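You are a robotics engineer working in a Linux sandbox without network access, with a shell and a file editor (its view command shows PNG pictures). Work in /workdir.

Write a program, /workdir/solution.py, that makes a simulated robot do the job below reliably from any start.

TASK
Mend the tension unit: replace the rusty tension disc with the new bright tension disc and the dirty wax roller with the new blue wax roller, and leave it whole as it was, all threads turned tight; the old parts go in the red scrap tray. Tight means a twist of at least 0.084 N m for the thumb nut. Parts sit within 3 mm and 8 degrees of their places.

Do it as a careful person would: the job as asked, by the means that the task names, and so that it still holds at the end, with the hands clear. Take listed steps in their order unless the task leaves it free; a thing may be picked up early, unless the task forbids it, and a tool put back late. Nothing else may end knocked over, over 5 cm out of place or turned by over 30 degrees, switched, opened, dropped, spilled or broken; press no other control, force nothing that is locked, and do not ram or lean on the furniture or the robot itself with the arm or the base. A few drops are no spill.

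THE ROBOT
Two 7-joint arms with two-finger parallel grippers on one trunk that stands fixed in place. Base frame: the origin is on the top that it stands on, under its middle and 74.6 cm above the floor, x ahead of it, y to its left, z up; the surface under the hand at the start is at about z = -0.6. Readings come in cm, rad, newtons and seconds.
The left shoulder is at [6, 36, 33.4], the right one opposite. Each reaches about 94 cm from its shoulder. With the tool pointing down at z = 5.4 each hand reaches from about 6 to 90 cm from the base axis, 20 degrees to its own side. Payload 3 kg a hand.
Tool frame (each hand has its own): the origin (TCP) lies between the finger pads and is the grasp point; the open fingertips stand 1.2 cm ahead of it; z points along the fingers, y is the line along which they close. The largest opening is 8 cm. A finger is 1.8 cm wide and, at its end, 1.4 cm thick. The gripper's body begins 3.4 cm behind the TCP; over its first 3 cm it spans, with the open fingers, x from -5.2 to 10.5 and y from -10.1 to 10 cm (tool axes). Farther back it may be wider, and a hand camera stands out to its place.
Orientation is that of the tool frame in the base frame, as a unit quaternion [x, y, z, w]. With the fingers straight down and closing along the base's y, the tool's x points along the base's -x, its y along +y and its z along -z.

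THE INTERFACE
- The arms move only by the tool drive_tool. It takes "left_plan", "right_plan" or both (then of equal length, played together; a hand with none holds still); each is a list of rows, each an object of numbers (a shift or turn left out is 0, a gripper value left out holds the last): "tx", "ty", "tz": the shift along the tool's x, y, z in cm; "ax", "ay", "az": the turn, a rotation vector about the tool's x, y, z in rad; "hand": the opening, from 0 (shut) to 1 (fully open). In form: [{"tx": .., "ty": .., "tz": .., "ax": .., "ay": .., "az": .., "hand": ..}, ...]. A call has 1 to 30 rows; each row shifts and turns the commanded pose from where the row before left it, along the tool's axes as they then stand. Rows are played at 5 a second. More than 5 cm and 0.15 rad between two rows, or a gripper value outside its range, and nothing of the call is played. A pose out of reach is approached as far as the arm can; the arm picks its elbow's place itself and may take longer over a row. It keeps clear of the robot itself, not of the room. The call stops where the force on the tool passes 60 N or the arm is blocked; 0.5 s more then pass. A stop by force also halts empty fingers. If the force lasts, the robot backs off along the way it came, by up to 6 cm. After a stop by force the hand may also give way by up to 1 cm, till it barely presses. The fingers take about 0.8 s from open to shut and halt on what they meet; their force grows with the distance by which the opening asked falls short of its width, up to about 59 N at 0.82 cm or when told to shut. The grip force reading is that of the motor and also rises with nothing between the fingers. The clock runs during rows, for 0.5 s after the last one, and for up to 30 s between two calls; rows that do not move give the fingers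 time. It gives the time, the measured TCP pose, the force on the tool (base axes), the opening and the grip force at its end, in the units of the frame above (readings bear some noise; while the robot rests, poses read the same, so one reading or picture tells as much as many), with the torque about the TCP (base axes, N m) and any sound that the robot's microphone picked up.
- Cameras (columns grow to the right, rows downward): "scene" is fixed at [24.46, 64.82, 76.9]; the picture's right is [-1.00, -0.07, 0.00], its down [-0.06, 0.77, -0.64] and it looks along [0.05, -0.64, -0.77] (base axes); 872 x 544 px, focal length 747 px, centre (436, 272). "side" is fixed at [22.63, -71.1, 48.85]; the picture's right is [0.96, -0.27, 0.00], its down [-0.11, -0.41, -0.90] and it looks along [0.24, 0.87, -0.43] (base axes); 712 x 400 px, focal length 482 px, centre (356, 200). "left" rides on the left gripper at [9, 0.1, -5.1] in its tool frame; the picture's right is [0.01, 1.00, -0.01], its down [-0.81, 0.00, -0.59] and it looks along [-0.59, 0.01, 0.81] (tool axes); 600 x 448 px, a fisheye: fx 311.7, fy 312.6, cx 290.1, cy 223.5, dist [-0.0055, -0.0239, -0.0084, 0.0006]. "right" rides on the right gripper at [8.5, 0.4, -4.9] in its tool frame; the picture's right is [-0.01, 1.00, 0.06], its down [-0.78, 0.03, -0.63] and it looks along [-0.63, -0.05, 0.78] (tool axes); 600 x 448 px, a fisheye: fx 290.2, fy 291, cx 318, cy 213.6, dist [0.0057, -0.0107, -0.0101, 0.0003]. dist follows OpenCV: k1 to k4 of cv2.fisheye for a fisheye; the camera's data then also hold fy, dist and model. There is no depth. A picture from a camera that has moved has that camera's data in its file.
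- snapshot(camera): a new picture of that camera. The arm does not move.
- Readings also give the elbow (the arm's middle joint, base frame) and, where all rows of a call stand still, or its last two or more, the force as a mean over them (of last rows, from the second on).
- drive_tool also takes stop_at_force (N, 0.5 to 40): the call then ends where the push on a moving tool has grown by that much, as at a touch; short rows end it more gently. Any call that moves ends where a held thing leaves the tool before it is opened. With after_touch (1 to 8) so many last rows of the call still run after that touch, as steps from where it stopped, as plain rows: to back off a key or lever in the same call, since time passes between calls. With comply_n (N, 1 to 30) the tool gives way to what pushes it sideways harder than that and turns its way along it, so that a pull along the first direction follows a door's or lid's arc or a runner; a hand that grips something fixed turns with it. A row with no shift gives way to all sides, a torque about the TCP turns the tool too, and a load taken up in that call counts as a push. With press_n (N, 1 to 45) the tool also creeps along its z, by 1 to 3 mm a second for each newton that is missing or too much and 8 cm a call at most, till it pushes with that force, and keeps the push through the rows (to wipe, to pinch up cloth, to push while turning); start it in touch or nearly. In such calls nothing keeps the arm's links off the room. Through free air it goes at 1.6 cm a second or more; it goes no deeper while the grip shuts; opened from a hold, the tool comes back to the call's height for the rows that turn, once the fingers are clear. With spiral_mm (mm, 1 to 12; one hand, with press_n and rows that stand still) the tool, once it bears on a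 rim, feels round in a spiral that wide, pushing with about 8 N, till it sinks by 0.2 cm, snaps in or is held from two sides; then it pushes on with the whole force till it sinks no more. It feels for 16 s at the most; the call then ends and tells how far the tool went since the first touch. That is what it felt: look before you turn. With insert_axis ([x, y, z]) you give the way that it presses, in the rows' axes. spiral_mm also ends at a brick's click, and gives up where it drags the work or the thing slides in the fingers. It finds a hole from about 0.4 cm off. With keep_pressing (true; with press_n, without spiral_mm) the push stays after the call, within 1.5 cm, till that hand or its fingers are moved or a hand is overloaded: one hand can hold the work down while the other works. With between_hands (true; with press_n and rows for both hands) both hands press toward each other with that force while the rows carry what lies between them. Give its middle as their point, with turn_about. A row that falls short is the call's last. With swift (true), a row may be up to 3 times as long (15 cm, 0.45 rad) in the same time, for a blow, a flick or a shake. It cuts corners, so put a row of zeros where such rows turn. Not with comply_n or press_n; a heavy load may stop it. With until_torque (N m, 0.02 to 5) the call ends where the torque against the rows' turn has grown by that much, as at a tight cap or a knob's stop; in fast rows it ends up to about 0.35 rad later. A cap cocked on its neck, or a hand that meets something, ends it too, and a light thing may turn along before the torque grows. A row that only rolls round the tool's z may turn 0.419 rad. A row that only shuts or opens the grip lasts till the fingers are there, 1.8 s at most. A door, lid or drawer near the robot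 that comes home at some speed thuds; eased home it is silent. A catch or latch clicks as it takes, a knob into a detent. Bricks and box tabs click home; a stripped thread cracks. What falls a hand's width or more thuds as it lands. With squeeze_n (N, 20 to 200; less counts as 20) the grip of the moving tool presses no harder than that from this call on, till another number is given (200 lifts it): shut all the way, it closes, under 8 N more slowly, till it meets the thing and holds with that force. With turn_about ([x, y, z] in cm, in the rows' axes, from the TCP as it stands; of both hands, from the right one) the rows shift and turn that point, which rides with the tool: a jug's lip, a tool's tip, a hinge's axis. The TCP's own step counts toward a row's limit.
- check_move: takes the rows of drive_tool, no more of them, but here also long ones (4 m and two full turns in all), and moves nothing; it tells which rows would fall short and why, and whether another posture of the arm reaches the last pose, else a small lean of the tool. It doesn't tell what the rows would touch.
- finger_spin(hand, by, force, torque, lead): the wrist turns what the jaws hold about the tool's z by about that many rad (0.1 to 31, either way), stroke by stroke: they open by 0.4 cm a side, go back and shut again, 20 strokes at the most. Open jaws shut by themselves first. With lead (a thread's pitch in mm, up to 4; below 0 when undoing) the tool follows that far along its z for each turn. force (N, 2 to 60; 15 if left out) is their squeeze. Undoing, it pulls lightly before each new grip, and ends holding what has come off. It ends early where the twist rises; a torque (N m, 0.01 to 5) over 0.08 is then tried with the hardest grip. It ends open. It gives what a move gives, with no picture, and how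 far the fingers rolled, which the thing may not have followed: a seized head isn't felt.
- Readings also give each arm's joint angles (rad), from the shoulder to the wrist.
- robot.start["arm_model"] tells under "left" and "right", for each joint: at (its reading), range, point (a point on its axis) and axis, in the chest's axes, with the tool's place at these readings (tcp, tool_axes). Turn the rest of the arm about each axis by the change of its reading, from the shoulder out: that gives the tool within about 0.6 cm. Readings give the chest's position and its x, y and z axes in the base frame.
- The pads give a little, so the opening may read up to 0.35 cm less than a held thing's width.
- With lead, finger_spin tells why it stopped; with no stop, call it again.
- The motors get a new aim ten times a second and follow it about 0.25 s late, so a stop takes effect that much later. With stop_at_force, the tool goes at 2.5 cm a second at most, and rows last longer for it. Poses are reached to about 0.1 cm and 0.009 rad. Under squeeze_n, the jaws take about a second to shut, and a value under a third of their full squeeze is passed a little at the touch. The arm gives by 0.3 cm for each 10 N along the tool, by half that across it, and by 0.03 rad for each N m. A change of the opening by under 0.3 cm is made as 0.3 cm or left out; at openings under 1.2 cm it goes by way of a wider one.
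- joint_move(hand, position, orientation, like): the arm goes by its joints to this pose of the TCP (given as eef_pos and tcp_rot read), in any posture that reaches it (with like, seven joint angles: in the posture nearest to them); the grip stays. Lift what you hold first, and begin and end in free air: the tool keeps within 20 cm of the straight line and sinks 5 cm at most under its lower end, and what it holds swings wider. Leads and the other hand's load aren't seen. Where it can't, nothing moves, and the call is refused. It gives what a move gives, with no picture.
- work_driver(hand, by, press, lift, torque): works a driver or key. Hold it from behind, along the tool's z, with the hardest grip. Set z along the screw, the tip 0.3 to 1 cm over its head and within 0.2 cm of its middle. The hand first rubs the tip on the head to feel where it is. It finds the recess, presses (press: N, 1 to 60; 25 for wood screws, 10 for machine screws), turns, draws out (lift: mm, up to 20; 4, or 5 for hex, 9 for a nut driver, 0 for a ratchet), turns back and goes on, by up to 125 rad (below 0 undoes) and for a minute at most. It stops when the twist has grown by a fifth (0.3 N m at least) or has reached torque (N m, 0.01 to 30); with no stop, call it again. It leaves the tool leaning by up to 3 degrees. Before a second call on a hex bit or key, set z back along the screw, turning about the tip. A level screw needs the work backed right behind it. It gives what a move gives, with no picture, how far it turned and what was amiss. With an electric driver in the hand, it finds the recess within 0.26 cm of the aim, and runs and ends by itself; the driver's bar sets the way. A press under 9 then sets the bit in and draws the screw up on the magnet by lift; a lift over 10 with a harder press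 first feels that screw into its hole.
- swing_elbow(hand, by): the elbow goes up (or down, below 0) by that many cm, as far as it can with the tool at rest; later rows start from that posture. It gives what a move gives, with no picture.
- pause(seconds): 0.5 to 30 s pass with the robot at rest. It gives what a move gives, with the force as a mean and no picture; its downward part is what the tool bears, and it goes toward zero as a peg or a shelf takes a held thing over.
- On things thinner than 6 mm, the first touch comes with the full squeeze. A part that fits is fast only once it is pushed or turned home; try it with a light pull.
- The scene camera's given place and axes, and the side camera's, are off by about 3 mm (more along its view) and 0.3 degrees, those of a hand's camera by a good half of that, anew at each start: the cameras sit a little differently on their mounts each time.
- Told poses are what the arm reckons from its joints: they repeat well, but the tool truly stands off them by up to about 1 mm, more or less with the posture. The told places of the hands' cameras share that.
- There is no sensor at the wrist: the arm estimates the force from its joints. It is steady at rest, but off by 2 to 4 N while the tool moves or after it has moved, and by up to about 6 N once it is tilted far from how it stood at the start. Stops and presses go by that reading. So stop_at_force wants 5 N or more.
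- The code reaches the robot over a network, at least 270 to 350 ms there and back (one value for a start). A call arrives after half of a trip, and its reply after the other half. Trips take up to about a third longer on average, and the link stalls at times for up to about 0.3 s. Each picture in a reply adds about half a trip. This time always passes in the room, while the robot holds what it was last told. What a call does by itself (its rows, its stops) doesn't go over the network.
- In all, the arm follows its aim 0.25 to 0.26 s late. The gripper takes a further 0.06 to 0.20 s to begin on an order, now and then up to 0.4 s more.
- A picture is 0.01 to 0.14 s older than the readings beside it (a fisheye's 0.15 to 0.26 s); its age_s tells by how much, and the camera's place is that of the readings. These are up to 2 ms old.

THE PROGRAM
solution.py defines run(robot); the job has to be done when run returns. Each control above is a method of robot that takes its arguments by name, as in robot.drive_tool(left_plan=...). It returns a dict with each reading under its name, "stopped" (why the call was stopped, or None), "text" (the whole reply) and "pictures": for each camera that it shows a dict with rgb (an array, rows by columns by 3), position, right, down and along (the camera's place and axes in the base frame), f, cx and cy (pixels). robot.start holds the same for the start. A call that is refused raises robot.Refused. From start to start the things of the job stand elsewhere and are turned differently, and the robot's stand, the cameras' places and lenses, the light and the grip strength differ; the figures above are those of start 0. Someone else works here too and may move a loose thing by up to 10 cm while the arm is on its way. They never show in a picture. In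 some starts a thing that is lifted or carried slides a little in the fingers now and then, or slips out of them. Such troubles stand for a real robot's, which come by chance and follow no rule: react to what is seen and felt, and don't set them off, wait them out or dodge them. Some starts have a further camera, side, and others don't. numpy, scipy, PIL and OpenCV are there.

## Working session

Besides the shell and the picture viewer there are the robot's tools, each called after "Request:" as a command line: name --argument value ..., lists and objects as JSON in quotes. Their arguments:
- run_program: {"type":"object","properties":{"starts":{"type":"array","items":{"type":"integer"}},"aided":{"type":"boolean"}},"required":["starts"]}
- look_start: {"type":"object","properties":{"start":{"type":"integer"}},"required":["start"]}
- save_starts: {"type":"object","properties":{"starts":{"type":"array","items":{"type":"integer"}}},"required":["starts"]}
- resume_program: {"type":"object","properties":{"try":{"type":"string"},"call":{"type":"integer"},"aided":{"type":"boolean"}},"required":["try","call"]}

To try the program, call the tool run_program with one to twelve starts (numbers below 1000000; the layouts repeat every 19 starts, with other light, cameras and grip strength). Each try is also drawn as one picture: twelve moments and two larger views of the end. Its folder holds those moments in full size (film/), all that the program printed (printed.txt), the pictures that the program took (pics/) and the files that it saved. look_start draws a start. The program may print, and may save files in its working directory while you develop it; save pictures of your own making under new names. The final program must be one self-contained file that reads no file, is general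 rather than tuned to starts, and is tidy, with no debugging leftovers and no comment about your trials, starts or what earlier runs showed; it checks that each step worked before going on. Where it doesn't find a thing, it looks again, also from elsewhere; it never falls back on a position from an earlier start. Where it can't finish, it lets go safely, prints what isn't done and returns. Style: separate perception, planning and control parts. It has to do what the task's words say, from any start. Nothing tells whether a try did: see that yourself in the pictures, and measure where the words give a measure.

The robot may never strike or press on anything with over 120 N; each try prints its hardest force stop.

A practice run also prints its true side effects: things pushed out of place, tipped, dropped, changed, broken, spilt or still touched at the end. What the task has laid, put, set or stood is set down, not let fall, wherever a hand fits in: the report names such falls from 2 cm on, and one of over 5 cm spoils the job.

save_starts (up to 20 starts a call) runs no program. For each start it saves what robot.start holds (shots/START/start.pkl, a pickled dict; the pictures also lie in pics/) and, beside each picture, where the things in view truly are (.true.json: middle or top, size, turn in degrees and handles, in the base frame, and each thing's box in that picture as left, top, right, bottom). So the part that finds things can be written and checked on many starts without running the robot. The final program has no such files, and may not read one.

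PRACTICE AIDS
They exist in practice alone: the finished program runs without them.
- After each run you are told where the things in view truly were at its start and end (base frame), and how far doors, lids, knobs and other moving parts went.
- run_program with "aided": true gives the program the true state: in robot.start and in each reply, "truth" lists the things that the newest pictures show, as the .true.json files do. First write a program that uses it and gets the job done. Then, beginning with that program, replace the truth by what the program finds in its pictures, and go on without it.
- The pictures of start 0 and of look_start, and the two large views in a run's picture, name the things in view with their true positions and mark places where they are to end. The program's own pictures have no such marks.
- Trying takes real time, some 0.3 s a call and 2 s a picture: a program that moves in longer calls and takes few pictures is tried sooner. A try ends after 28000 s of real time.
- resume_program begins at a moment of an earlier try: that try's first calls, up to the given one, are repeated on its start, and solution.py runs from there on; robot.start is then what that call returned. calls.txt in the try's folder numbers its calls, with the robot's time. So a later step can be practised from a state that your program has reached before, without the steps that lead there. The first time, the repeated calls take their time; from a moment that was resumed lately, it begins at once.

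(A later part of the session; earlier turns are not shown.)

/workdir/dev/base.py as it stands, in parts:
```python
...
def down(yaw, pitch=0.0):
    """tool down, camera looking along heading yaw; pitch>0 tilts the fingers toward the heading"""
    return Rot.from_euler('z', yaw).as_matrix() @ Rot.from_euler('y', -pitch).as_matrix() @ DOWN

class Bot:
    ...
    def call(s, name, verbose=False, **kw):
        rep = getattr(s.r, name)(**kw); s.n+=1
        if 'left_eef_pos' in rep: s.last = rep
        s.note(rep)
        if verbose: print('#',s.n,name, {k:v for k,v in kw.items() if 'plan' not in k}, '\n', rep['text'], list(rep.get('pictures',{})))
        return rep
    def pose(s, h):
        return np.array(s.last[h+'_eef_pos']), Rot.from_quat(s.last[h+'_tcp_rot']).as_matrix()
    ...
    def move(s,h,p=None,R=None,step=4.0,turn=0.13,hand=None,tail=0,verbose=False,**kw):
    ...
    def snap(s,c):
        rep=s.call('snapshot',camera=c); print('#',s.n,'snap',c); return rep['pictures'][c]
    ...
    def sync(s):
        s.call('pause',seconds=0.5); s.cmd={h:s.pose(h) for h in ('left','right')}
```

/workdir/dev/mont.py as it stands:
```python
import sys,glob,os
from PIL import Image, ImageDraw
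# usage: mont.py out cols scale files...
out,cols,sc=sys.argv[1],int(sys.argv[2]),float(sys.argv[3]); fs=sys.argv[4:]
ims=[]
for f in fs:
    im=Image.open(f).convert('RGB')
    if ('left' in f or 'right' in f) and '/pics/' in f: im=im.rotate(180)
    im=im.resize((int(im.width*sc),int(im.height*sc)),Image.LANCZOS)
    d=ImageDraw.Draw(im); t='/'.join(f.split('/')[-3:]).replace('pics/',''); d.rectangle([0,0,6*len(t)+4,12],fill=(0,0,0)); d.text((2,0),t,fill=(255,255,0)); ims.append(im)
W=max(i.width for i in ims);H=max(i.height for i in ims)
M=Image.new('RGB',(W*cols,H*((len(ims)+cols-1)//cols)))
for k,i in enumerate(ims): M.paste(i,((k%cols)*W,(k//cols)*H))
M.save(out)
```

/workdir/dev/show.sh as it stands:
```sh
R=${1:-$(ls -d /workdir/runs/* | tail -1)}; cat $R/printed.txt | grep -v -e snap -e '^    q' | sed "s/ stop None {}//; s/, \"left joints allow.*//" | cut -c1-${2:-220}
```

Request:
run_program --starts '[0]' --aided true

```text
start 0: the program ran to its end; ended at 157 s after 103 calls; force stops 0; side effects: tu nut is still touched; picture: runs/008_start0/film.png
truly, at the start (base frame, cm): bed disc middle [25.2, 17.2, 4.0], turned -84.0 degrees; bright tension disc middle [30.7, 27.4, -0.1], turned 121.0 degrees; tension weight middle [25.2, 17.2, 5.5], turned -84.0 degrees; blue wax roller middle [19.0, 12.2, 0.2], turned -160.0 degrees; thumb nut middle [25.2, 17.2, 7.6], turned -84.0 degrees; retaining cap middle [26.2, 7.6, 6.2], turned -84.0 degrees; rusty tension disc middle [25.2, 17.2, 4.8], turned -84.0 degrees; dirty wax roller middle [26.2, 7.6, 4.4], turned -84.0 degrees; scrap top [30.8, -14.3, -0.2], turned -67.0 degrees; leaflet middle [57.1, 2.9, 12.0], turned -78.0 degrees
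truly, at the end (base frame, cm): bed disc middle [25.2, 17.2, 4.0], turned -84.0 degrees; bright tension disc middle [30.7, 27.4, -0.1], turned 121.0 degrees; tension weight middle [25.2, 17.2, 5.5], turned -84.0 degrees; blue wax roller middle [19.0, 12.2, 0.2], turned -160.0 degrees; thumb nut middle [25.2, 17.2, 7.6], turned -85.0 degrees; retaining cap middle [26.2, 7.6, 6.2], turned -84.0 degrees; rusty tension disc middle [25.2, 17.2, 4.8], turned -84.0 degrees; dirty wax roller middle [26.2, 7.6, 4.4], turned -84.0 degrees; scrap top [30.8, -14.3, -0.2], turned -67.0 degrees; red scrap tray middle [30.8, -14.3, 0.8], turned -67.0 degrees; leaflet middle [57.1, 2.9, 12.0], turned -78.0 degrees
 None [('time_s', 118.9)]
# 67 snap right
do yaw 106.8 j7 -0.269 T [-0.05, 0.36, 0.85] F [2.4, 1.6, 1.1] nut -85.0 [25.2, 17.2, 7.6] None [('time_s', 120.8)]
# 69 snap right
do yaw 105.2 j7 -0.244 T [-0.02, 0.29, 0.8] F [2.2, 1.0, 1.1] nut -85.0 [25.2, 17.2, 7.6] None [('time_s', 122.8)]
# 71 snap right
do yaw 102.9 j7 -0.209 T [0.02, 0.36, 0.58] F [2.1, 0.4, 0.4] nut -85.0 [25.2, 17.2, 7.6] None [('time_s', 124.7)]
# 73 snap right
do yaw 101.4 j7 -0.185 T [0.04, 0.36, 0.58] F [2.3, 0.9, 0.2] nut -85.0 [25.2, 17.2, 7.6] None [('time_s', 126.7)]
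# 75 snap right
do yaw 99.7 j7 -0.157 T [-0.02, 0.36, 0.58] F [2.1, 0.3, 0.3] nut -85.0 [25.2, 17.2, 7.6] None [('time_s', 128.7)]
# 77 snap right
do yaw 97.9 j7 -0.133 T [0.06, 0.31, 0.57] F [2.4, 1.0, 0.0] nut -85.0 [25.2, 17.2, 7.6] None [('time_s', 130.6)]
# 79 snap right
do yaw 95.8 j7 -0.105 T [0.02, 0.31, 0.55] F [2.7, 1.3, 0.3] nut -85.0 [25.2, 17.2, 7.6] None [('time_s', 132.5)]
# 81 snap right
do yaw 93.9 j7 -0.072 T [-0.14, 0.27, 0.47] F [2.6, 1.8, 0.1] nut -85.0 [25.2, 17.2, 7.6] None [('time_s', 134.4)]
# 83 snap right
do yaw 92.3 j7 -0.045 T [-0.3, 0.26, 0.51] F [2.3, 2.1, 0.7] nut -85.0 [25.2, 17.2, 7.6] None [('time_s', 136.4)]
# 85 snap right
do yaw 90.3 j7 -0.017 T [-0.22, 0.18, 0.46] F [2.3, 1.4, 0.2] nut -84.0 [25.2, 17.2, 7.6] None [('time_s', 138.4)]
# 87 snap right
do yaw 88.6 j7 0.01 T [-0.15, 0.19, 0.27] F [2.4, 1.9, 0.1] nut -84.0 [25.2, 17.2, 7.6] None [('time_s', 140.4)]
# 89 snap right
do yaw 86.9 j7 0.035 T [-0.29, 0.27, 0.29] F [2.4, 1.9, 0.7] nut -84.0 [25.2, 17.2, 7.6] None [('time_s', 142.4)]
# 91 snap right
do yaw 84.9 j7 0.068 T [-0.16, 0.07, 0.11] F [2.5, 1.9, 0.3] nut -84.0 [25.2, 17.2, 7.6] None [('time_s', 144.3)]
# 93 snap right
do yaw 83.4 j7 0.094 T [-0.17, 0.21, 0.33] F [2.9, 1.3, 0.7] nut -84.0 [25.2, 17.2, 7.6] None [('time_s', 146.3)]
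# 95 snap right
do yaw 81.9 j7 0.113 T [-0.15, 0.29, 0.35] F [3.0, 0.9, 0.9] nut -84.0 [25.2, 17.2, 7.6] None [('time_s', 148.3)]
# 97 snap right
do yaw 80.3 j7 0.138 T [-0.1, 0.25, 0.55] F [3.1, 0.7, 1.3] nut -85.0 [25.2, 17.2, 7.6] None [('time_s', 150.2)]
# 99 snap right
do yaw 78.8 j7 0.159 T [-0.1, 0.23, 0.65] F [3.2, 1.2, 1.4] nut -85.0 [25.2, 17.2, 7.6] None [('time_s', 152.1)]
# 101 snap right
do yaw 77.7 j7 0.178 T [-0.11, 0.25, 0.8] F [3.2, 1.4, 1.4] nut -85.0 [25.2, 17.2, 7.6] None [('time_s', 154.1)]
# 103 snap right
do yaw 76.0 j7 0.201 T [-0.08, 0.2, 1.0] F [3.3, 1.5, 0.6] nut -85.0 [25.2, 17.2, 7.6] None [('time_s', 156.1)]
```

```bash
cd /workdir; bash dev/show.sh "" 300 | grep -v -e '^right' -e '^chest'
```

```text
# 1 move->[35. 50. 33.] t 1.7 p [34.88, 49.96, 33.01] q [0.0, 1.0, -0.002, 0.001] F [0.6, -0.5, 0.8] T [0.16, 0.08, 0.09] w 8.0 g 0.2
# 2 move->[35.  5. 31.] t 4.4 p [34.95, 4.94, 30.99] q [-0.151, 0.989, 0.0, 0.003] F [0.9, 2.8, -0.1] T [-0.23, 0.11, 0.06] w 8.0 g 0.1
# 3 move->[25.22 17.18 12.  ] t 6.8 p [25.2, 17.18, 11.98] q [-0.15, 0.989, -0.001, 0.001] F [1.4, 1.2, 0.4] T [-0.16, 0.15, 0.2] w 4.4 g 0.1
# 5 move->[25.22 17.18  8.  ] t 10.0 p [25.24, 17.22, 7.97] q [-0.15, 0.989, 0.0, 0.001] F [0.3, 2.0, 1.3] T [-0.24, -0.06, 0.25] w 4.4 g 0.1
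free yaw 17.2 j7 1.131 T [-0.24, -0.06, 0.25] F [0.3, 2.0, 1.3] nut -84.0 [25.2, 17.2, 7.6] None [('time_s', 10.0)]
free- yaw 19.3 j7 1.1 T [-0.17, -0.01, 0.16] F [0.1, 1.5, 1.3] nut -84.0 [25.2, 17.2, 7.6] None [('time_s', 12.0)]
free- yaw 21.6 j7 1.065 T [-0.2, -0.06, 0.21] F [0.0, 1.6, 1.0] nut -84.0 [25.2, 17.2, 7.6] None [('time_s', 14.0)]
free- yaw 23.8 j7 1.03 T [-0.32, -0.04, 0.19] F [0.2, 2.2, 0.8] nut -84.0 [25.2, 17.2, 7.6] None [('time_s', 15.9)]
free+ yaw 21.8 j7 1.061 T [-0.19, -0.02, 0.08] F [0.9, 1.4, 1.2] nut -84.0 [25.2, 17.2, 7.6] None [('time_s', 17.9)]
free+ yaw 19.5 j7 1.098 T [-0.19, -0.03, 0.02] F [0.7, 1.3, 1.4] nut -84.0 [25.2, 17.2, 7.6] None [('time_s', 19.8)]
free+ yaw 17.1 j7 1.134 T [-0.17, -0.06, 0.07] F [0.4, 2.2, 1.4] nut -84.0 [25.2, 17.2, 7.6] None [('time_s', 21.7)]
# 19 grip 0.00 t 24.6 p [25.21, 17.25, 7.94] q [-0.149, 0.989, 0.0, 0.002] F [0.4, 5.6, 1.2] T [-0.22, -0.15, 0.1] w 2.65 g 28.8
grip yaw 17.1 j7 1.133 T [-0.22, -0.15, 0.1] F [0.4, 5.6, 1.2] nut -84.0 [25.2, 17.2, 7.6] None [('time_s', 24.6)]
undo yaw 18.6 j7 1.11 T [-0.1, -0.08, -0.03] F [0.8, 5.6, 1.5] nut -84.0 [25.2, 17.2, 7.6] None [('time_s', 26.6)]
undo yaw 20.1 j7 1.082 T [-0.23, 0.01, -0.2] F [1.0, 6.3, 1.5] nut -84.0 [25.2, 17.2, 7.6] None [('time_s', 28.5)]
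undo yaw 21.8 j7 1.063 T [-0.28, -0.05, -0.16] F [0.9, 6.0, 1.0] nut -83.0 [25.2, 17.2, 7.6] None [('time_s', 30.5)]
undo yaw 23.9 j7 1.025 T [-0.28, -0.04, -0.15] F [0.3, 5.9, 0.3] nut -81.0 [25.2, 17.2, 7.6] None [('time_s', 32.4)]
undo yaw 25.3 j7 1.004 T [-0.2, -0.01, -0.18] F [0.6, 5.9, 0.6] nut -80.0 [25.2, 17.2, 7.6] None [('time_s', 34.4)]
undo yaw 26.9 j7 0.981 T [-0.22, 0.07, -0.17] F [1.0, 5.9, 0.6] nut -78.0 [25.2, 17.2, 7.6] None [('time_s', 36.4)]
undo yaw 28.7 j7 0.951 T [-0.12, 0.02, -0.11] F [0.9, 5.9, 1.0] nut -77.0 [25.2, 17.2, 7.6] None [('time_s', 38.3)]
undo yaw 30.4 j7 0.927 T [-0.21, -0.04, -0.09] F [0.8, 6.4, 0.2] nut -75.0 [25.2, 17.2, 7.6] None [('time_s', 40.3)]
undo yaw 32.2 j7 0.901 T [-0.08, 0.06, -0.13] F [0.6, 5.6, -0.2] nut -73.0 [25.2, 17.2, 7.6] None [('time_s', 42.3)]
undo yaw 33.9 j7 0.873 T [-0.19, -0.08, -0.23] F [-0.1, 6.4, 0.3] nut -71.0 [25.2, 17.2, 7.6] None [('time_s', 44.2)]
undo yaw 103.3 j7 -0.201 T [-0.4, -0.04, 0.19] F [1.5, 5.7, 1.4] nut -2.0 [25.2, 17.2, 7.6] None [('time_s', 46.8)]
# 43 grip 3.80 t 49.0 p [25.2, 17.14, 7.97] q [0.784, -0.62, -0.001, -0.002] F [0.8, 3.0, 1.0] T [-0.36, 0.02, 0.09] w 3.85 g 0.1
back yaw 16.7 j7 1.119 T [-0.1, 0.14, 0.02] F [2.3, 0.1, -0.6] nut -2.0 [25.2, 17.2, 7.6] None [('time_s', 50.8)]
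spin yaw 125.7 j7 -0.56 T [0.02, 0.12, 0.15] F [1.4, 0.6, -1.0] nut -70.0 [25.2, 17.2, 7.6] the twist at the wrist rose to the torque asked for [('time_s', 76.7), ('fingers rolled', 1.117), ('strokes', 3)]
spin yaw 124.2 j7 -0.538 T [-0.13, -0.01, 0.15] F [1.0, 0.7, -0.6] nut -72.0 [25.2, 17.2, 7.6] the twist at the wrist rose to the torque asked for [('time_s', 90.9), ('fingers rolled', 0.017), ('strokes', 2)]
spin yaw 117.3 j7 -0.431 T [0.01, 0.16, 0.11] F [1.5, 0.8, 0.9] nut -78.0 [25.2, 17.2, 7.6] the twist at the wrist rose to the torque asked for [('time_s', 104.8), ('fingers rolled', 0.035), ('strokes', 2)]
# 52 grip 0.00 t 107.1 p [25.19, 17.27, 7.89] q [0.854, -0.52, 0.001, 0.001] F [1.6, 0.9, 0.8] T [0.02, 0.16, 0.12] w 2.6 g 58.7
grip yaw 117.3 j7 -0.431 T [0.02, 0.16, 0.12] F [1.6, 0.9, 0.8] nut -78.0 [25.2, 17.2, 7.6] None [('time_s', 107.1)]
do yaw 116.0 j7 -0.41 T [-0.02, 0.25, 0.34] F [1.9, 0.6, 0.6] nut -79.0 [25.2, 17.2, 7.6] None [('time_s', 109.0)]
do yaw 114.3 j7 -0.386 T [-0.05, 0.14, 0.31] F [1.9, 0.5, 1.1] nut -81.0 [25.2, 17.2, 7.6] None [('time_s', 111.0)]
do yaw 112.8 j7 -0.363 T [-0.03, 0.12, 0.28] F [1.3, 0.6, 1.4] nut -82.0 [25.2, 17.2, 7.6] None [('time_s', 112.9)]
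do yaw 110.9 j7 -0.332 T [-0.01, 0.22, 0.25] F [1.8, 1.1, 1.4] nut -84.0 [25.2, 17.2, 7.6] None [('time_s', 114.9)]
do yaw 109.7 j7 -0.314 T [-0.06, 0.19, 0.57] F [1.6, 1.4, 1.4] nut -85.0 [25.2, 17.2, 7.6] None [('time_s', 116.9)]
do yaw 108.1 j7 -0.291 T [-0.01, 0.19, 0.63] F [1.8, 1.0, 1.3] nut -85.0 [25.2, 17.2, 7.6] None [('time_s', 118.9)]
do yaw 106.8 j7 -0.269 T [-0.05, 0.36, 0.85] F [2.4, 1.6, 1.1] nut -85.0 [25.2, 17.2, 7.6] None [('time_s', 120.8)]
do yaw 105.2 j7 -0.244 T [-0.02, 0.29, 0.8] F [2.2, 1.0, 1.1] nut -85.0 [25.2, 17.2, 7.6] None [('time_s', 122.8)]
do yaw 102.9 j7 -0.209 T [0.02, 0.36, 0.58] F [2.1, 0.4, 0.4] nut -85.0 [25.2, 17.2, 7.6] None [('time_s', 124.7)]
do yaw 101.4 j7 -0.185 T [0.04, 0.36, 0.58] F [2.3, 0.9, 0.2] nut -85.0 [25.2, 17.2, 7.6] None [('time_s', 126.7)]
do yaw 99.7 j7 -0.157 T [-0.02, 0.36, 0.58] F [2.1, 0.3, 0.3] nut -85.0 [25.2, 17.2, 7.6] None [('time_s', 128.7)]
do yaw 97.9 j7 -0.133 T [0.06, 0.31, 0.57] F [2.4, 1.0, 0.0] nut -85.0 [25.2, 17.2, 7.6] None [('time_s', 130.6)]
do yaw 95.8 j7 -0.105 T [0.02, 0.31, 0.55] F [2.7, 1.3, 0.3] nut -85.0 [25.2, 17.2, 7.6] None [('time_s', 132.5)]
do yaw 93.9 j7 -0.072 T [-0.14, 0.27, 0.47] F [2.6, 1.8, 0.1] nut -85.0 [25.2, 17.2, 7.6] None [('time_s', 134.4)]
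do yaw 92.3 j7 -0.045 T [-0.3, 0.26, 0.51] F [2.3, 2.1, 0.7] nut -85.0 [25.2, 17.2, 7.6] None [('time_s', 136.4)]
do yaw 90.3 j7 -0.017 T [-0.22, 0.18, 0.46] F [2.3, 1.4, 0.2] nut -84.0 [25.2, 17.2, 7.6] None [('time_s', 138.4)]
do yaw 88.6 j7 0.01 T [-0.15, 0.19, 0.27] F [2.4, 1.9, 0.1] nut -84.0 [25.2, 17.2, 7.6] None [('time_s', 140.4)]
do yaw 86.9 j7 0.035 T [-0.29, 0.27, 0.29] F [2.4, 1.9, 0.7] nut -84.0 [25.2, 17.2, 7.6] None [('time_s', 142.4)]
do yaw 84.9 j7 0.068 T [-0.16, 0.07, 0.11] F [2.5, 1.9, 0.3] nut -84.0 [25.2, 17.2, 7.6] None [('time_s', 144.3)]
do yaw 83.4 j7 0.094 T [-0.17, 0.21, 0.33] F [2.9, 1.3, 0.7] nut -84.0 [25.2, 17.2, 7.6] None [('time_s', 146.3)]
do yaw 81.9 j7 0.113 T [-0.15, 0.29, 0.35] F [3.0, 0.9, 0.9] nut -84.0 [25.2, 17.2, 7.6] None [('time_s', 148.3)]
do yaw 80.3 j7 0.138 T [-0.1, 0.25, 0.55] F [3.1, 0.7, 1.3] nut -85.0 [25.2, 17.2, 7.6] None [('time_s', 150.2)]
do yaw 78.8 j7 0.159 T [-0.1, 0.23, 0.65] F [3.2, 1.2, 1.4] nut -85.0 [25.2, 17.2, 7.6] None [('time_s', 152.1)]
do yaw 77.7 j7 0.178 T [-0.11, 0.25, 0.8] F [3.2, 1.4, 1.4] nut -85.0 [25.2, 17.2, 7.6] None [('time_s', 154.1)]
do yaw 76.0 j7 0.201 T [-0.08, 0.2, 1.0] F [3.3, 1.5, 0.6] nut -85.0 [25.2, 17.2, 7.6] None [('time_s', 156.1)]
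```

```bash
cd /workdir && cat dev/base.py > solution.py; cat >> solution.py <<'EOF'
def run(robot):
    b=Bot(robot); T=b.truth; h='right'
    nut=np.array([25.22,17.18,0]); cap=np.array([26.2,7.6,0]); Z=np.array([0,0,1.]); D=down(0.0)
    b.move('left',[38,30,28],down(-1.57,0.9))
    b.move(h,[40,-3,31],D); b.move(h,[38,3,20],D); b.snap('left'); b.snap('side'); b.snap('scene')
    b.move(h,[38,5,20],down(1.57)); b.snap('left'); b.snap('side')
    b.move(h,[38,3,20],D)
    b.move('left',[35,50,33],down(0))
    print(b.call('check_move',right_plan=[{'ty':30,'tx':20},{'tz':18}]).keys(), robot.check_move(right_plan=[{'ty':30,'tx':20},{'tz':18}])['text'])
    print(robot.check_move(right_plan=[{'ty':3},{'tz':10}]))
    print(robot.check_move(right_plan=[{'ty':50},{'tz':10},{'az':4}]))
    for z in (4.2,3.2,2.2,1.0):
        b.move(h,[35.5,17.18,15],down(3.0)) if z==4.2 else None
        b.move(h,[33.5,17.18,z],down(3.14159))
        b.move(h,[27.5 if z>4 else 29.6,17.18,z],step=0.25,stop_at_force=5); print('   gap to nut edge',b.pose(h)[0][0]-25.22-1.4,'nut top behind tcp',8.2-z); b.snap('side')
        b.move(h,[33.5,17.18,z],down(3.14159))
    b.move(h,[33.5,17.18,15]); b.move(h,[33.5,17.18,15],down(1.5)); b.move(h,[33.5,17.18,15],D)
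    for dx in (5,6.5,8,9.5,11,12.2):
        b.move(h,[25.22+dx,17.18,7],D); b.move(h,[25.22+dx,17.18,1.0],step=0.25,stop_at_force=5); print('   dx',dx,'behind',8.2-b.pose(h)[0][2])
        b.move(h,[25.22+dx,17.18,7],D)
    b.move(h,[35,10,15],D)
EOF
```

```text
(no output)
```

Request:
run_program --starts '[0]' --aided true

```text
start 0: the program ran to its end; ended at 107 s after 54 calls; force stops 0; side effects: none; picture: runs/009_start0/film.png
truly, at the start (base frame, cm): bed disc middle [25.2, 17.2, 4.0], turned -84.0 degrees; bright tension disc middle [30.7, 27.4, -0.1], turned 121.0 degrees; tension weight middle [25.2, 17.2, 5.5], turned -84.0 degrees; blue wax roller middle [19.0, 12.2, 0.2], turned -160.0 degrees; thumb nut middle [25.2, 17.2, 7.6], turned -84.0 degrees; retaining cap middle [26.2, 7.6, 6.2], turned -84.0 degrees; rusty tension disc middle [25.2, 17.2, 4.8], turned -84.0 degrees; dirty wax roller middle [26.2, 7.6, 4.4], turned -84.0 degrees; scrap top [30.8, -14.3, -0.2], turned -67.0 degrees; leaflet middle [57.1, 2.9, 12.0], turned -78.0 degrees
truly, at the end (base frame, cm): bed disc middle [25.2, 17.2, 4.0], turned -84.0 degrees; bright tension disc middle [30.7, 27.4, -0.1], turned 121.0 degrees; tension weight middle [25.2, 17.2, 5.5], turned -84.0 degrees; blue wax roller middle [19.0, 12.2, 0.2], turned -160.0 degrees; thumb nut middle [25.2, 17.2, 7.6], turned -84.0 degrees; retaining cap middle [26.2, 7.6, 6.2], turned -84.0 degrees; rusty tension disc middle [25.2, 17.2, 4.8], turned -84.0 degrees; dirty wax roller middle [26.2, 7.6, 4.4], turned -84.0 degrees; scrap top [30.8, -14.3, -0.2], turned -67.0 degrees; leaflet middle [57.1, 2.9, 12.0], turned -78.0 degrees; red scrap tray middle [30.8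, -14.3, 0.8], turned -67.0 degrees
T [-0.1, 0.01, 0.25] w 8.0 g 0.0 stop stopped in row 18 (right hand): the force on the tool changed by as much as was asked; the commanded pose now lies on the row's line, as far along as the tool got {}
   dx 8 behind 5.059999999999999
# 41 move->[33.22 17.18  7.  ] t 83.8 p [33.34, 17.09, 7.05] q [0.0, 1.0, -0.001, 0.003] F [2.9, 1.6, -0.6] T [-0.08, 0.3, 0.12] w 8.0 g 0.0 stop None {}
# 42 move->[34.72 17.18  7.  ] t 84.8 p [34.8, 17.11, 7.02] q [0.0, 1.0, -0.002, 0.002] F [1.5, 2.8, -0.6] T [-0.53, 0.15, 0.02] w 8.0 g 0.1 stop None {}
# 43 move->[34.72 17.18  1.  ] t 89.0 p [34.79, 17.08, 3.3] q [0.0, 1.0, -0.001, 0.001] F [1.0, 2.1, 0.0] T [-0.3, 0.22, 0.23] w 8.0 g 0.0 stop stopped in row 17 (right hand): the force on the tool changed by as much as was asked; the commanded pose now lies on the row's line, as far along as the tool got {}
   dx 9.5 behind 4.8999999999999995
# 44 move->[34.72 17.18  7.  ] t 90.2 p [34.77, 17.17, 7.03] q [0.0, 1.0, -0.001, -0.002] F [3.2, 1.0, 0.0] T [-0.14, 0.3, 0.05] w 8.0 g 0.1 stop None {}
# 45 move->[36.22 17.18  7.  ] t 91.2 p [36.21, 17.18, 6.91] q [0.0, 1.0, -0.001, -0.003] F [2.0, 1.0, 0.5] T [-0.32, 0.2, 0.08] w 8.0 g 0.0 stop None {}
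# 46 move->[36.22 17.18  1.  ] t 95.9 p [36.29, 17.18, 2.87] q [0.001, 1.0, -0.001, -0.004] F [1.8, 1.9, 1.5] T [-0.16, 0.12, 0.06] w 8.0 g 0.1 stop stopped in row 19 (right hand): the force on the tool changed by as much as was asked; the commanded pose now lies on the row's line, as far along as the tool got {}
   dx 11 behind 5.329999999999999
# 47 move->[36.22 17.18  7.  ] t 97.2 p [36.1, 17.16, 6.97] q [0.0, 1.0, 0.0, 0.004] F [1.8, 1.9, 0.0] T [-0.18, 0.12, -0.19] w 8.0 g 0.0 stop None {}
# 48 move->[37.42 17.18  7.  ] t 98.2 p [37.35, 17.19, 6.93] q [0.0, 1.0, 0.0, 0.003] F [0.2, 1.7, 0.9] T [-0.37, 0.03, 0.06] w 8.0 g 0.0 stop None {}
# 49 move->[37.42 17.18  1.  ] t 104.2 p [37.49, 17.19, 1.06] q [0.001, 1.0, 0.0, 0.002] F [3.8, 1.6, 0.0] T [-0.11, 0.23, 0.21] w 8.0 g 0.2 stop stopped in row 24 (right hand): the force on the tool changed by as much as was asked; the commanded pose now lies on the row's line, as far along as the tool got {}
   dx 12.2 behind 7.139999999999999
# 50 move->[37.42 17.18  7.  ] t 105.5 p [37.22, 17.18, 7.04] q [0.0, 1.0, 0.001, 0.004] F [0.4, 1.5, 1.0] T [-0.08, 0.06, -0.04] w 8.0 g 0.0 stop None {}
# 51 move->[35. 10. 15.] t 106.9 p [34.8, 9.93, 14.97] q [0.001, 1.0, 0.002, 0.004] F [1.4, 1.9, 0.7] T [-0.07, 0.2, 0.1] w 8.0 g 0.2 stop None {}
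```

```bash
cd /workdir; R=$(ls -d runs/* | tail -1); grep -v '^#' $R/printed.txt | cut -c1-1200; ls $R/pics/*.png;  L=($(ls $R/pics/*left.png)); S=($(ls $R/pics/*side.png)); python3 dev/mont.py v/a.png 2 1.4 ${L[1]} ${L[2]} ${S[1]} ${S[6]}
```

```text
dict_keys(['stopped', 'text', 'right hand would fall short', 'truth', 'pictures']) right hand would fall short: row 1, 2 (row 1: the arm would meet the other arm; short by 4.5 cm and 0.0 rad; no clear posture reaches the last pose from here)
{'stopped': None, 'text': 'every row is in reach', 'every row is in reach': '', 'truth': [{'name': 'bed disc', 'centre': [25.2, 17.2, 4.0], 'size': [4.8, 4.8, 0.7], 'yaw': -84.0, 'tilt': 0, 'foot_top_z': [3.6, 4.3]}, {'name': 'bright tension disc', 'centre': [30.7, 27.4, -0.1], 'size': [4.4, 4.4, 1.0], 'yaw': 121.0, 'tilt': 0, 'foot_top_z': [-0.6, 0.4]}, {'name': 'tension weight', 'centre': [25.2, 17.2, 5.5], 'size': [2.7, 2.7, 2.0], 'yaw': -84.0, 'tilt': 0, 'foot_top_z': [4.5, 6.5]}, {'name': 'blue wax roller', 'centre': [19.0, 12.2, 0.2], 'size': [4.2, 4.2, 1.5], 'yaw': -160.0, 'tilt': 0, 'foot_top_z': [-0.6, 0.9]}, {'name': 'thumb nut', 'centre': [25.2, 17.2, 7.6], 'size': [2.8, 2.8, 1.2], 'yaw': -84.0, 'tilt': 0, 'foot_top_z': [7.0, 8.2]}, {'name': 'retaining cap', 'centre': [26.2, 7.6, 6.2], 'size': [2.9, 2.9, 1.3], 'yaw': -84.0, 'tilt': 0, 'foot_top_z': [5.5, 6.9]}, {'name': 'rusty tension disc', 'centre': [25.2, 17.2, 4.8], 'size': [4.4, 4.4, 1.0], 'yaw': -84.0, 'tilt': 0, 'foot_top_z': [4.3, 5.3]}, {'name': 'dirty wax roller', 'centre': [26.2, 7.6, 4.4], 'size': [4.2, 4.2, 1.5], 'yaw': -84.0, 'tilt': 0, 'foot_top_z': [3.6, 5.2]}, {'name': 'scrap', 'top': [30.8, -14.3, -0.2]
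{'stopped': None, 'text': 'right hand would fall short: row 1, 2, 3 (row 1: the arm would meet the other arm; short by 17.5 cm and 0.0 rad; no clear posture reaches the last pose from here)', 'right hand would fall short': 'row 1, 2, 3 (row 1: the arm would meet the other arm; short by 17.5 cm and 0.0 rad; no clear posture reaches the last pose from here)', 'truth': [{'name': 'bed disc', 'centre': [25.2, 17.2, 4.0], 'size': [4.8, 4.8, 0.7], 'yaw': -84.0, 'tilt': 0, 'foot_top_z': [3.6, 4.3]}, {'name': 'bright tension disc', 'centre': [30.7, 27.4, -0.1], 'size': [4.4, 4.4, 1.0], 'yaw': 121.0, 'tilt': 0, 'foot_top_z': [-0.6, 0.4]}, {'name': 'tension weight', 'centre': [25.2, 17.2, 5.5], 'size': [2.7, 2.7, 2.0], 'yaw': -84.0, 'tilt': 0, 'foot_top_z': [4.5, 6.5]}, {'name': 'blue wax roller', 'centre': [19.0, 12.2, 0.2], 'size': [4.2, 4.2, 1.5], 'yaw': -160.0, 'tilt': 0, 'foot_top_z': [-0.6, 0.9]}, {'name': 'thumb nut', 'centre': [25.2, 17.2, 7.6], 'size': [2.8, 2.8, 1.2], 'yaw': -84.0, 'tilt': 0, 'foot_top_z': [7.0, 8.2]}, {'name': 'retaining cap', 'centre': [26.2, 7.6, 6.2], 'size': [2.9, 2.9, 1.3], 'yaw': -84.0, 'tilt': 0, 'foot_top_z': [5.5, 6.9]}, {'name': 'rusty tension disc', 'cen
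   gap to nut edge 1.7600000000000002 nut top behind tcp 3.999999999999999
   gap to nut edge 5.130000000000001 nut top behind tcp 4.999999999999999
   gap to nut edge 5.1899999999999995 nut top behind tcp 5.999999999999999
   gap to nut edge 5.119999999999999 nut top behind tcp 7.199999999999999
   dx 5 behind 7.169999999999999
   dx 6.5 behind 6.059999999999999
   dx 8 behind 5.059999999999999
   dx 9.5 behind 4.8999999999999995
   dx 11 behind 5.329999999999999
   dx 12.2 behind 7.139999999999999
runs/009_start0/pics/000_left.png
runs/009_start0/pics/000_right.png
runs/009_start0/pics/000_scene.png
runs/009_start0/pics/000_side.png
runs/009_start0/pics/005_left.png
runs/009_start0/pics/006_side.png
runs/009_start0/pics/007_scene.png
runs/009_start0/pics/009_left.png
runs/009_start0/pics/010_side.png
runs/009_start0/pics/024_side.png
runs/009_start0/pics/029_side.png
runs/009_start0/pics/034_side.png
runs/009_start0/pics/039_side.png
```

View /workdir/v/a.png

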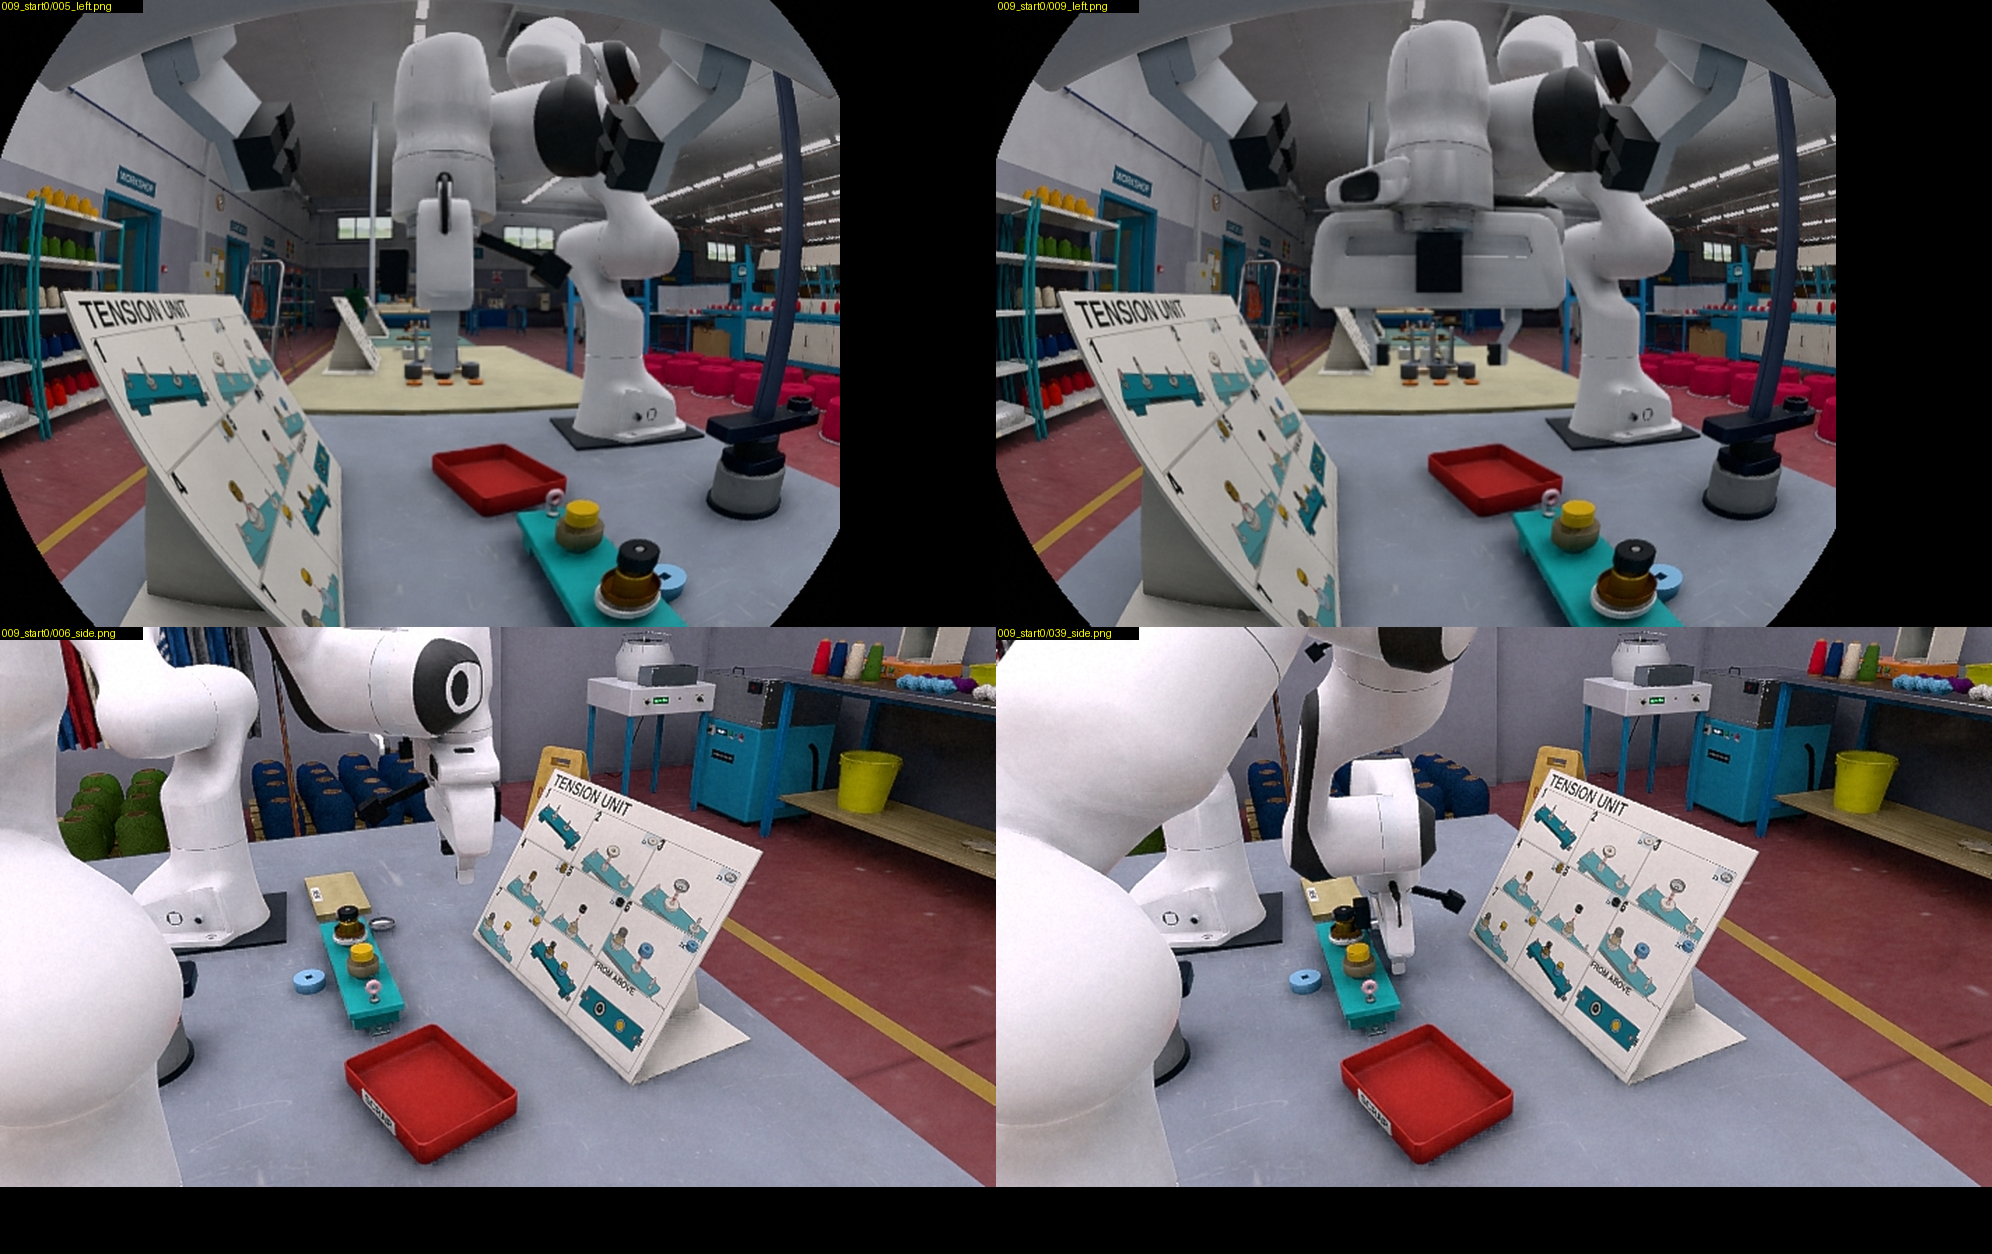

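```bash
cd /workdir && cat dev/base.py > solution.py; cat >> solution.py <<'EOF'
def run(robot):
    b=Bot(robot); T=b.truth; Z=np.array([0,0,1.]); log=[]
    def shot(h,tag):
        p=b.snap(h); log.append(dict(tag=tag,hand=h,pic=p,read={k:v for k,v in b.last.items() if k.startswith(h+'_')}))
    def go(h,p,R,**kw):
        b.move(h,p,R,tail=1,**kw); return np.linalg.norm(b.pose(h)[0]-p)<1
    for h in ('left','right'): log.append(dict(tag='start',hand=h,pic=robot.start['pictures'][h],read={k:v for k,v in b.last.items() if k.startswith(h+'_')}))
    park={'left':np.array([36,56,35.]),'right':np.array([36,-45,35.])}
    for h in park:
        p,R=b.pose(h); p[2]=36; b.move(h,p,R); b.move(h,park[h],down(0))
    for h,gs in (('right',[(32,-18),(32,8)]),('left',[(32,46),(32,20)])):
        for g in gs:
            go(h,np.array([g[0]+6,g[1],28]),down(0,-0.45)); shot(h,'survey')
        nut=np.array(T['thumb nut']['centre']); cap=np.array(T['retaining cap']['centre'])
        mid=0.5 if h=='right' else -0.5
        go(h,cap+Z*8+[4,0,0],down(0)); shot(h,'cap')
        go(h,cap+Z*3,down(0)); shot(h,'cap')
        go(h,cap+Z*5,down(0))
        for y in (0,mid-1.3,mid+1.3,mid):
            go(h,nut+Z*3,down(y)); shot(h,'nut')
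        go(h,nut+Z*8+[4,0,0],down(0)); shot(h,'nut')
        for name in ('bright tension disc','blue wax roller'):
            c=np.array(T[name]['centre']); r=np.hypot(c[0]-6,c[1]-36)
            if (h=='right')!=(r<27 or c[1]<15): continue
            near=c[0]>nut[0] and c[0]<nut[0]+16 and c[1]<nut[1]+12
            y=(1.5 if h=='right' else -1.9) if near else (1.0 if h=='right' else -0.3)
            f=np.array([np.cos(y),np.sin(y),0])
            go(h,np.array([c[0],c[1],16])+3*f,down(y))
            go(h,c+Z*8+3*f,down(y),stop_at_force=8); shot(h,name)
            go(h,c+Z*8,down(y)); go(h,c+Z*(6 if abs(c[0]-nut[0])<13 and c[1]<nut[1]+16 else 3.5),down(y),stop_at_force=8); shot(h,name)
            b.sync(); go(h,np.array([c[0],c[1],16]),down(y)); b.sync(); go(h,nut+Z*9,down(0))
        go(h,np.array([36,15,25]),down(0)); go(h,park[h],down(0))
    pickle.dump(dict(log=log,truth=T),open('tour.pkl','wb'))
EOF
```

```text
(no output)
```

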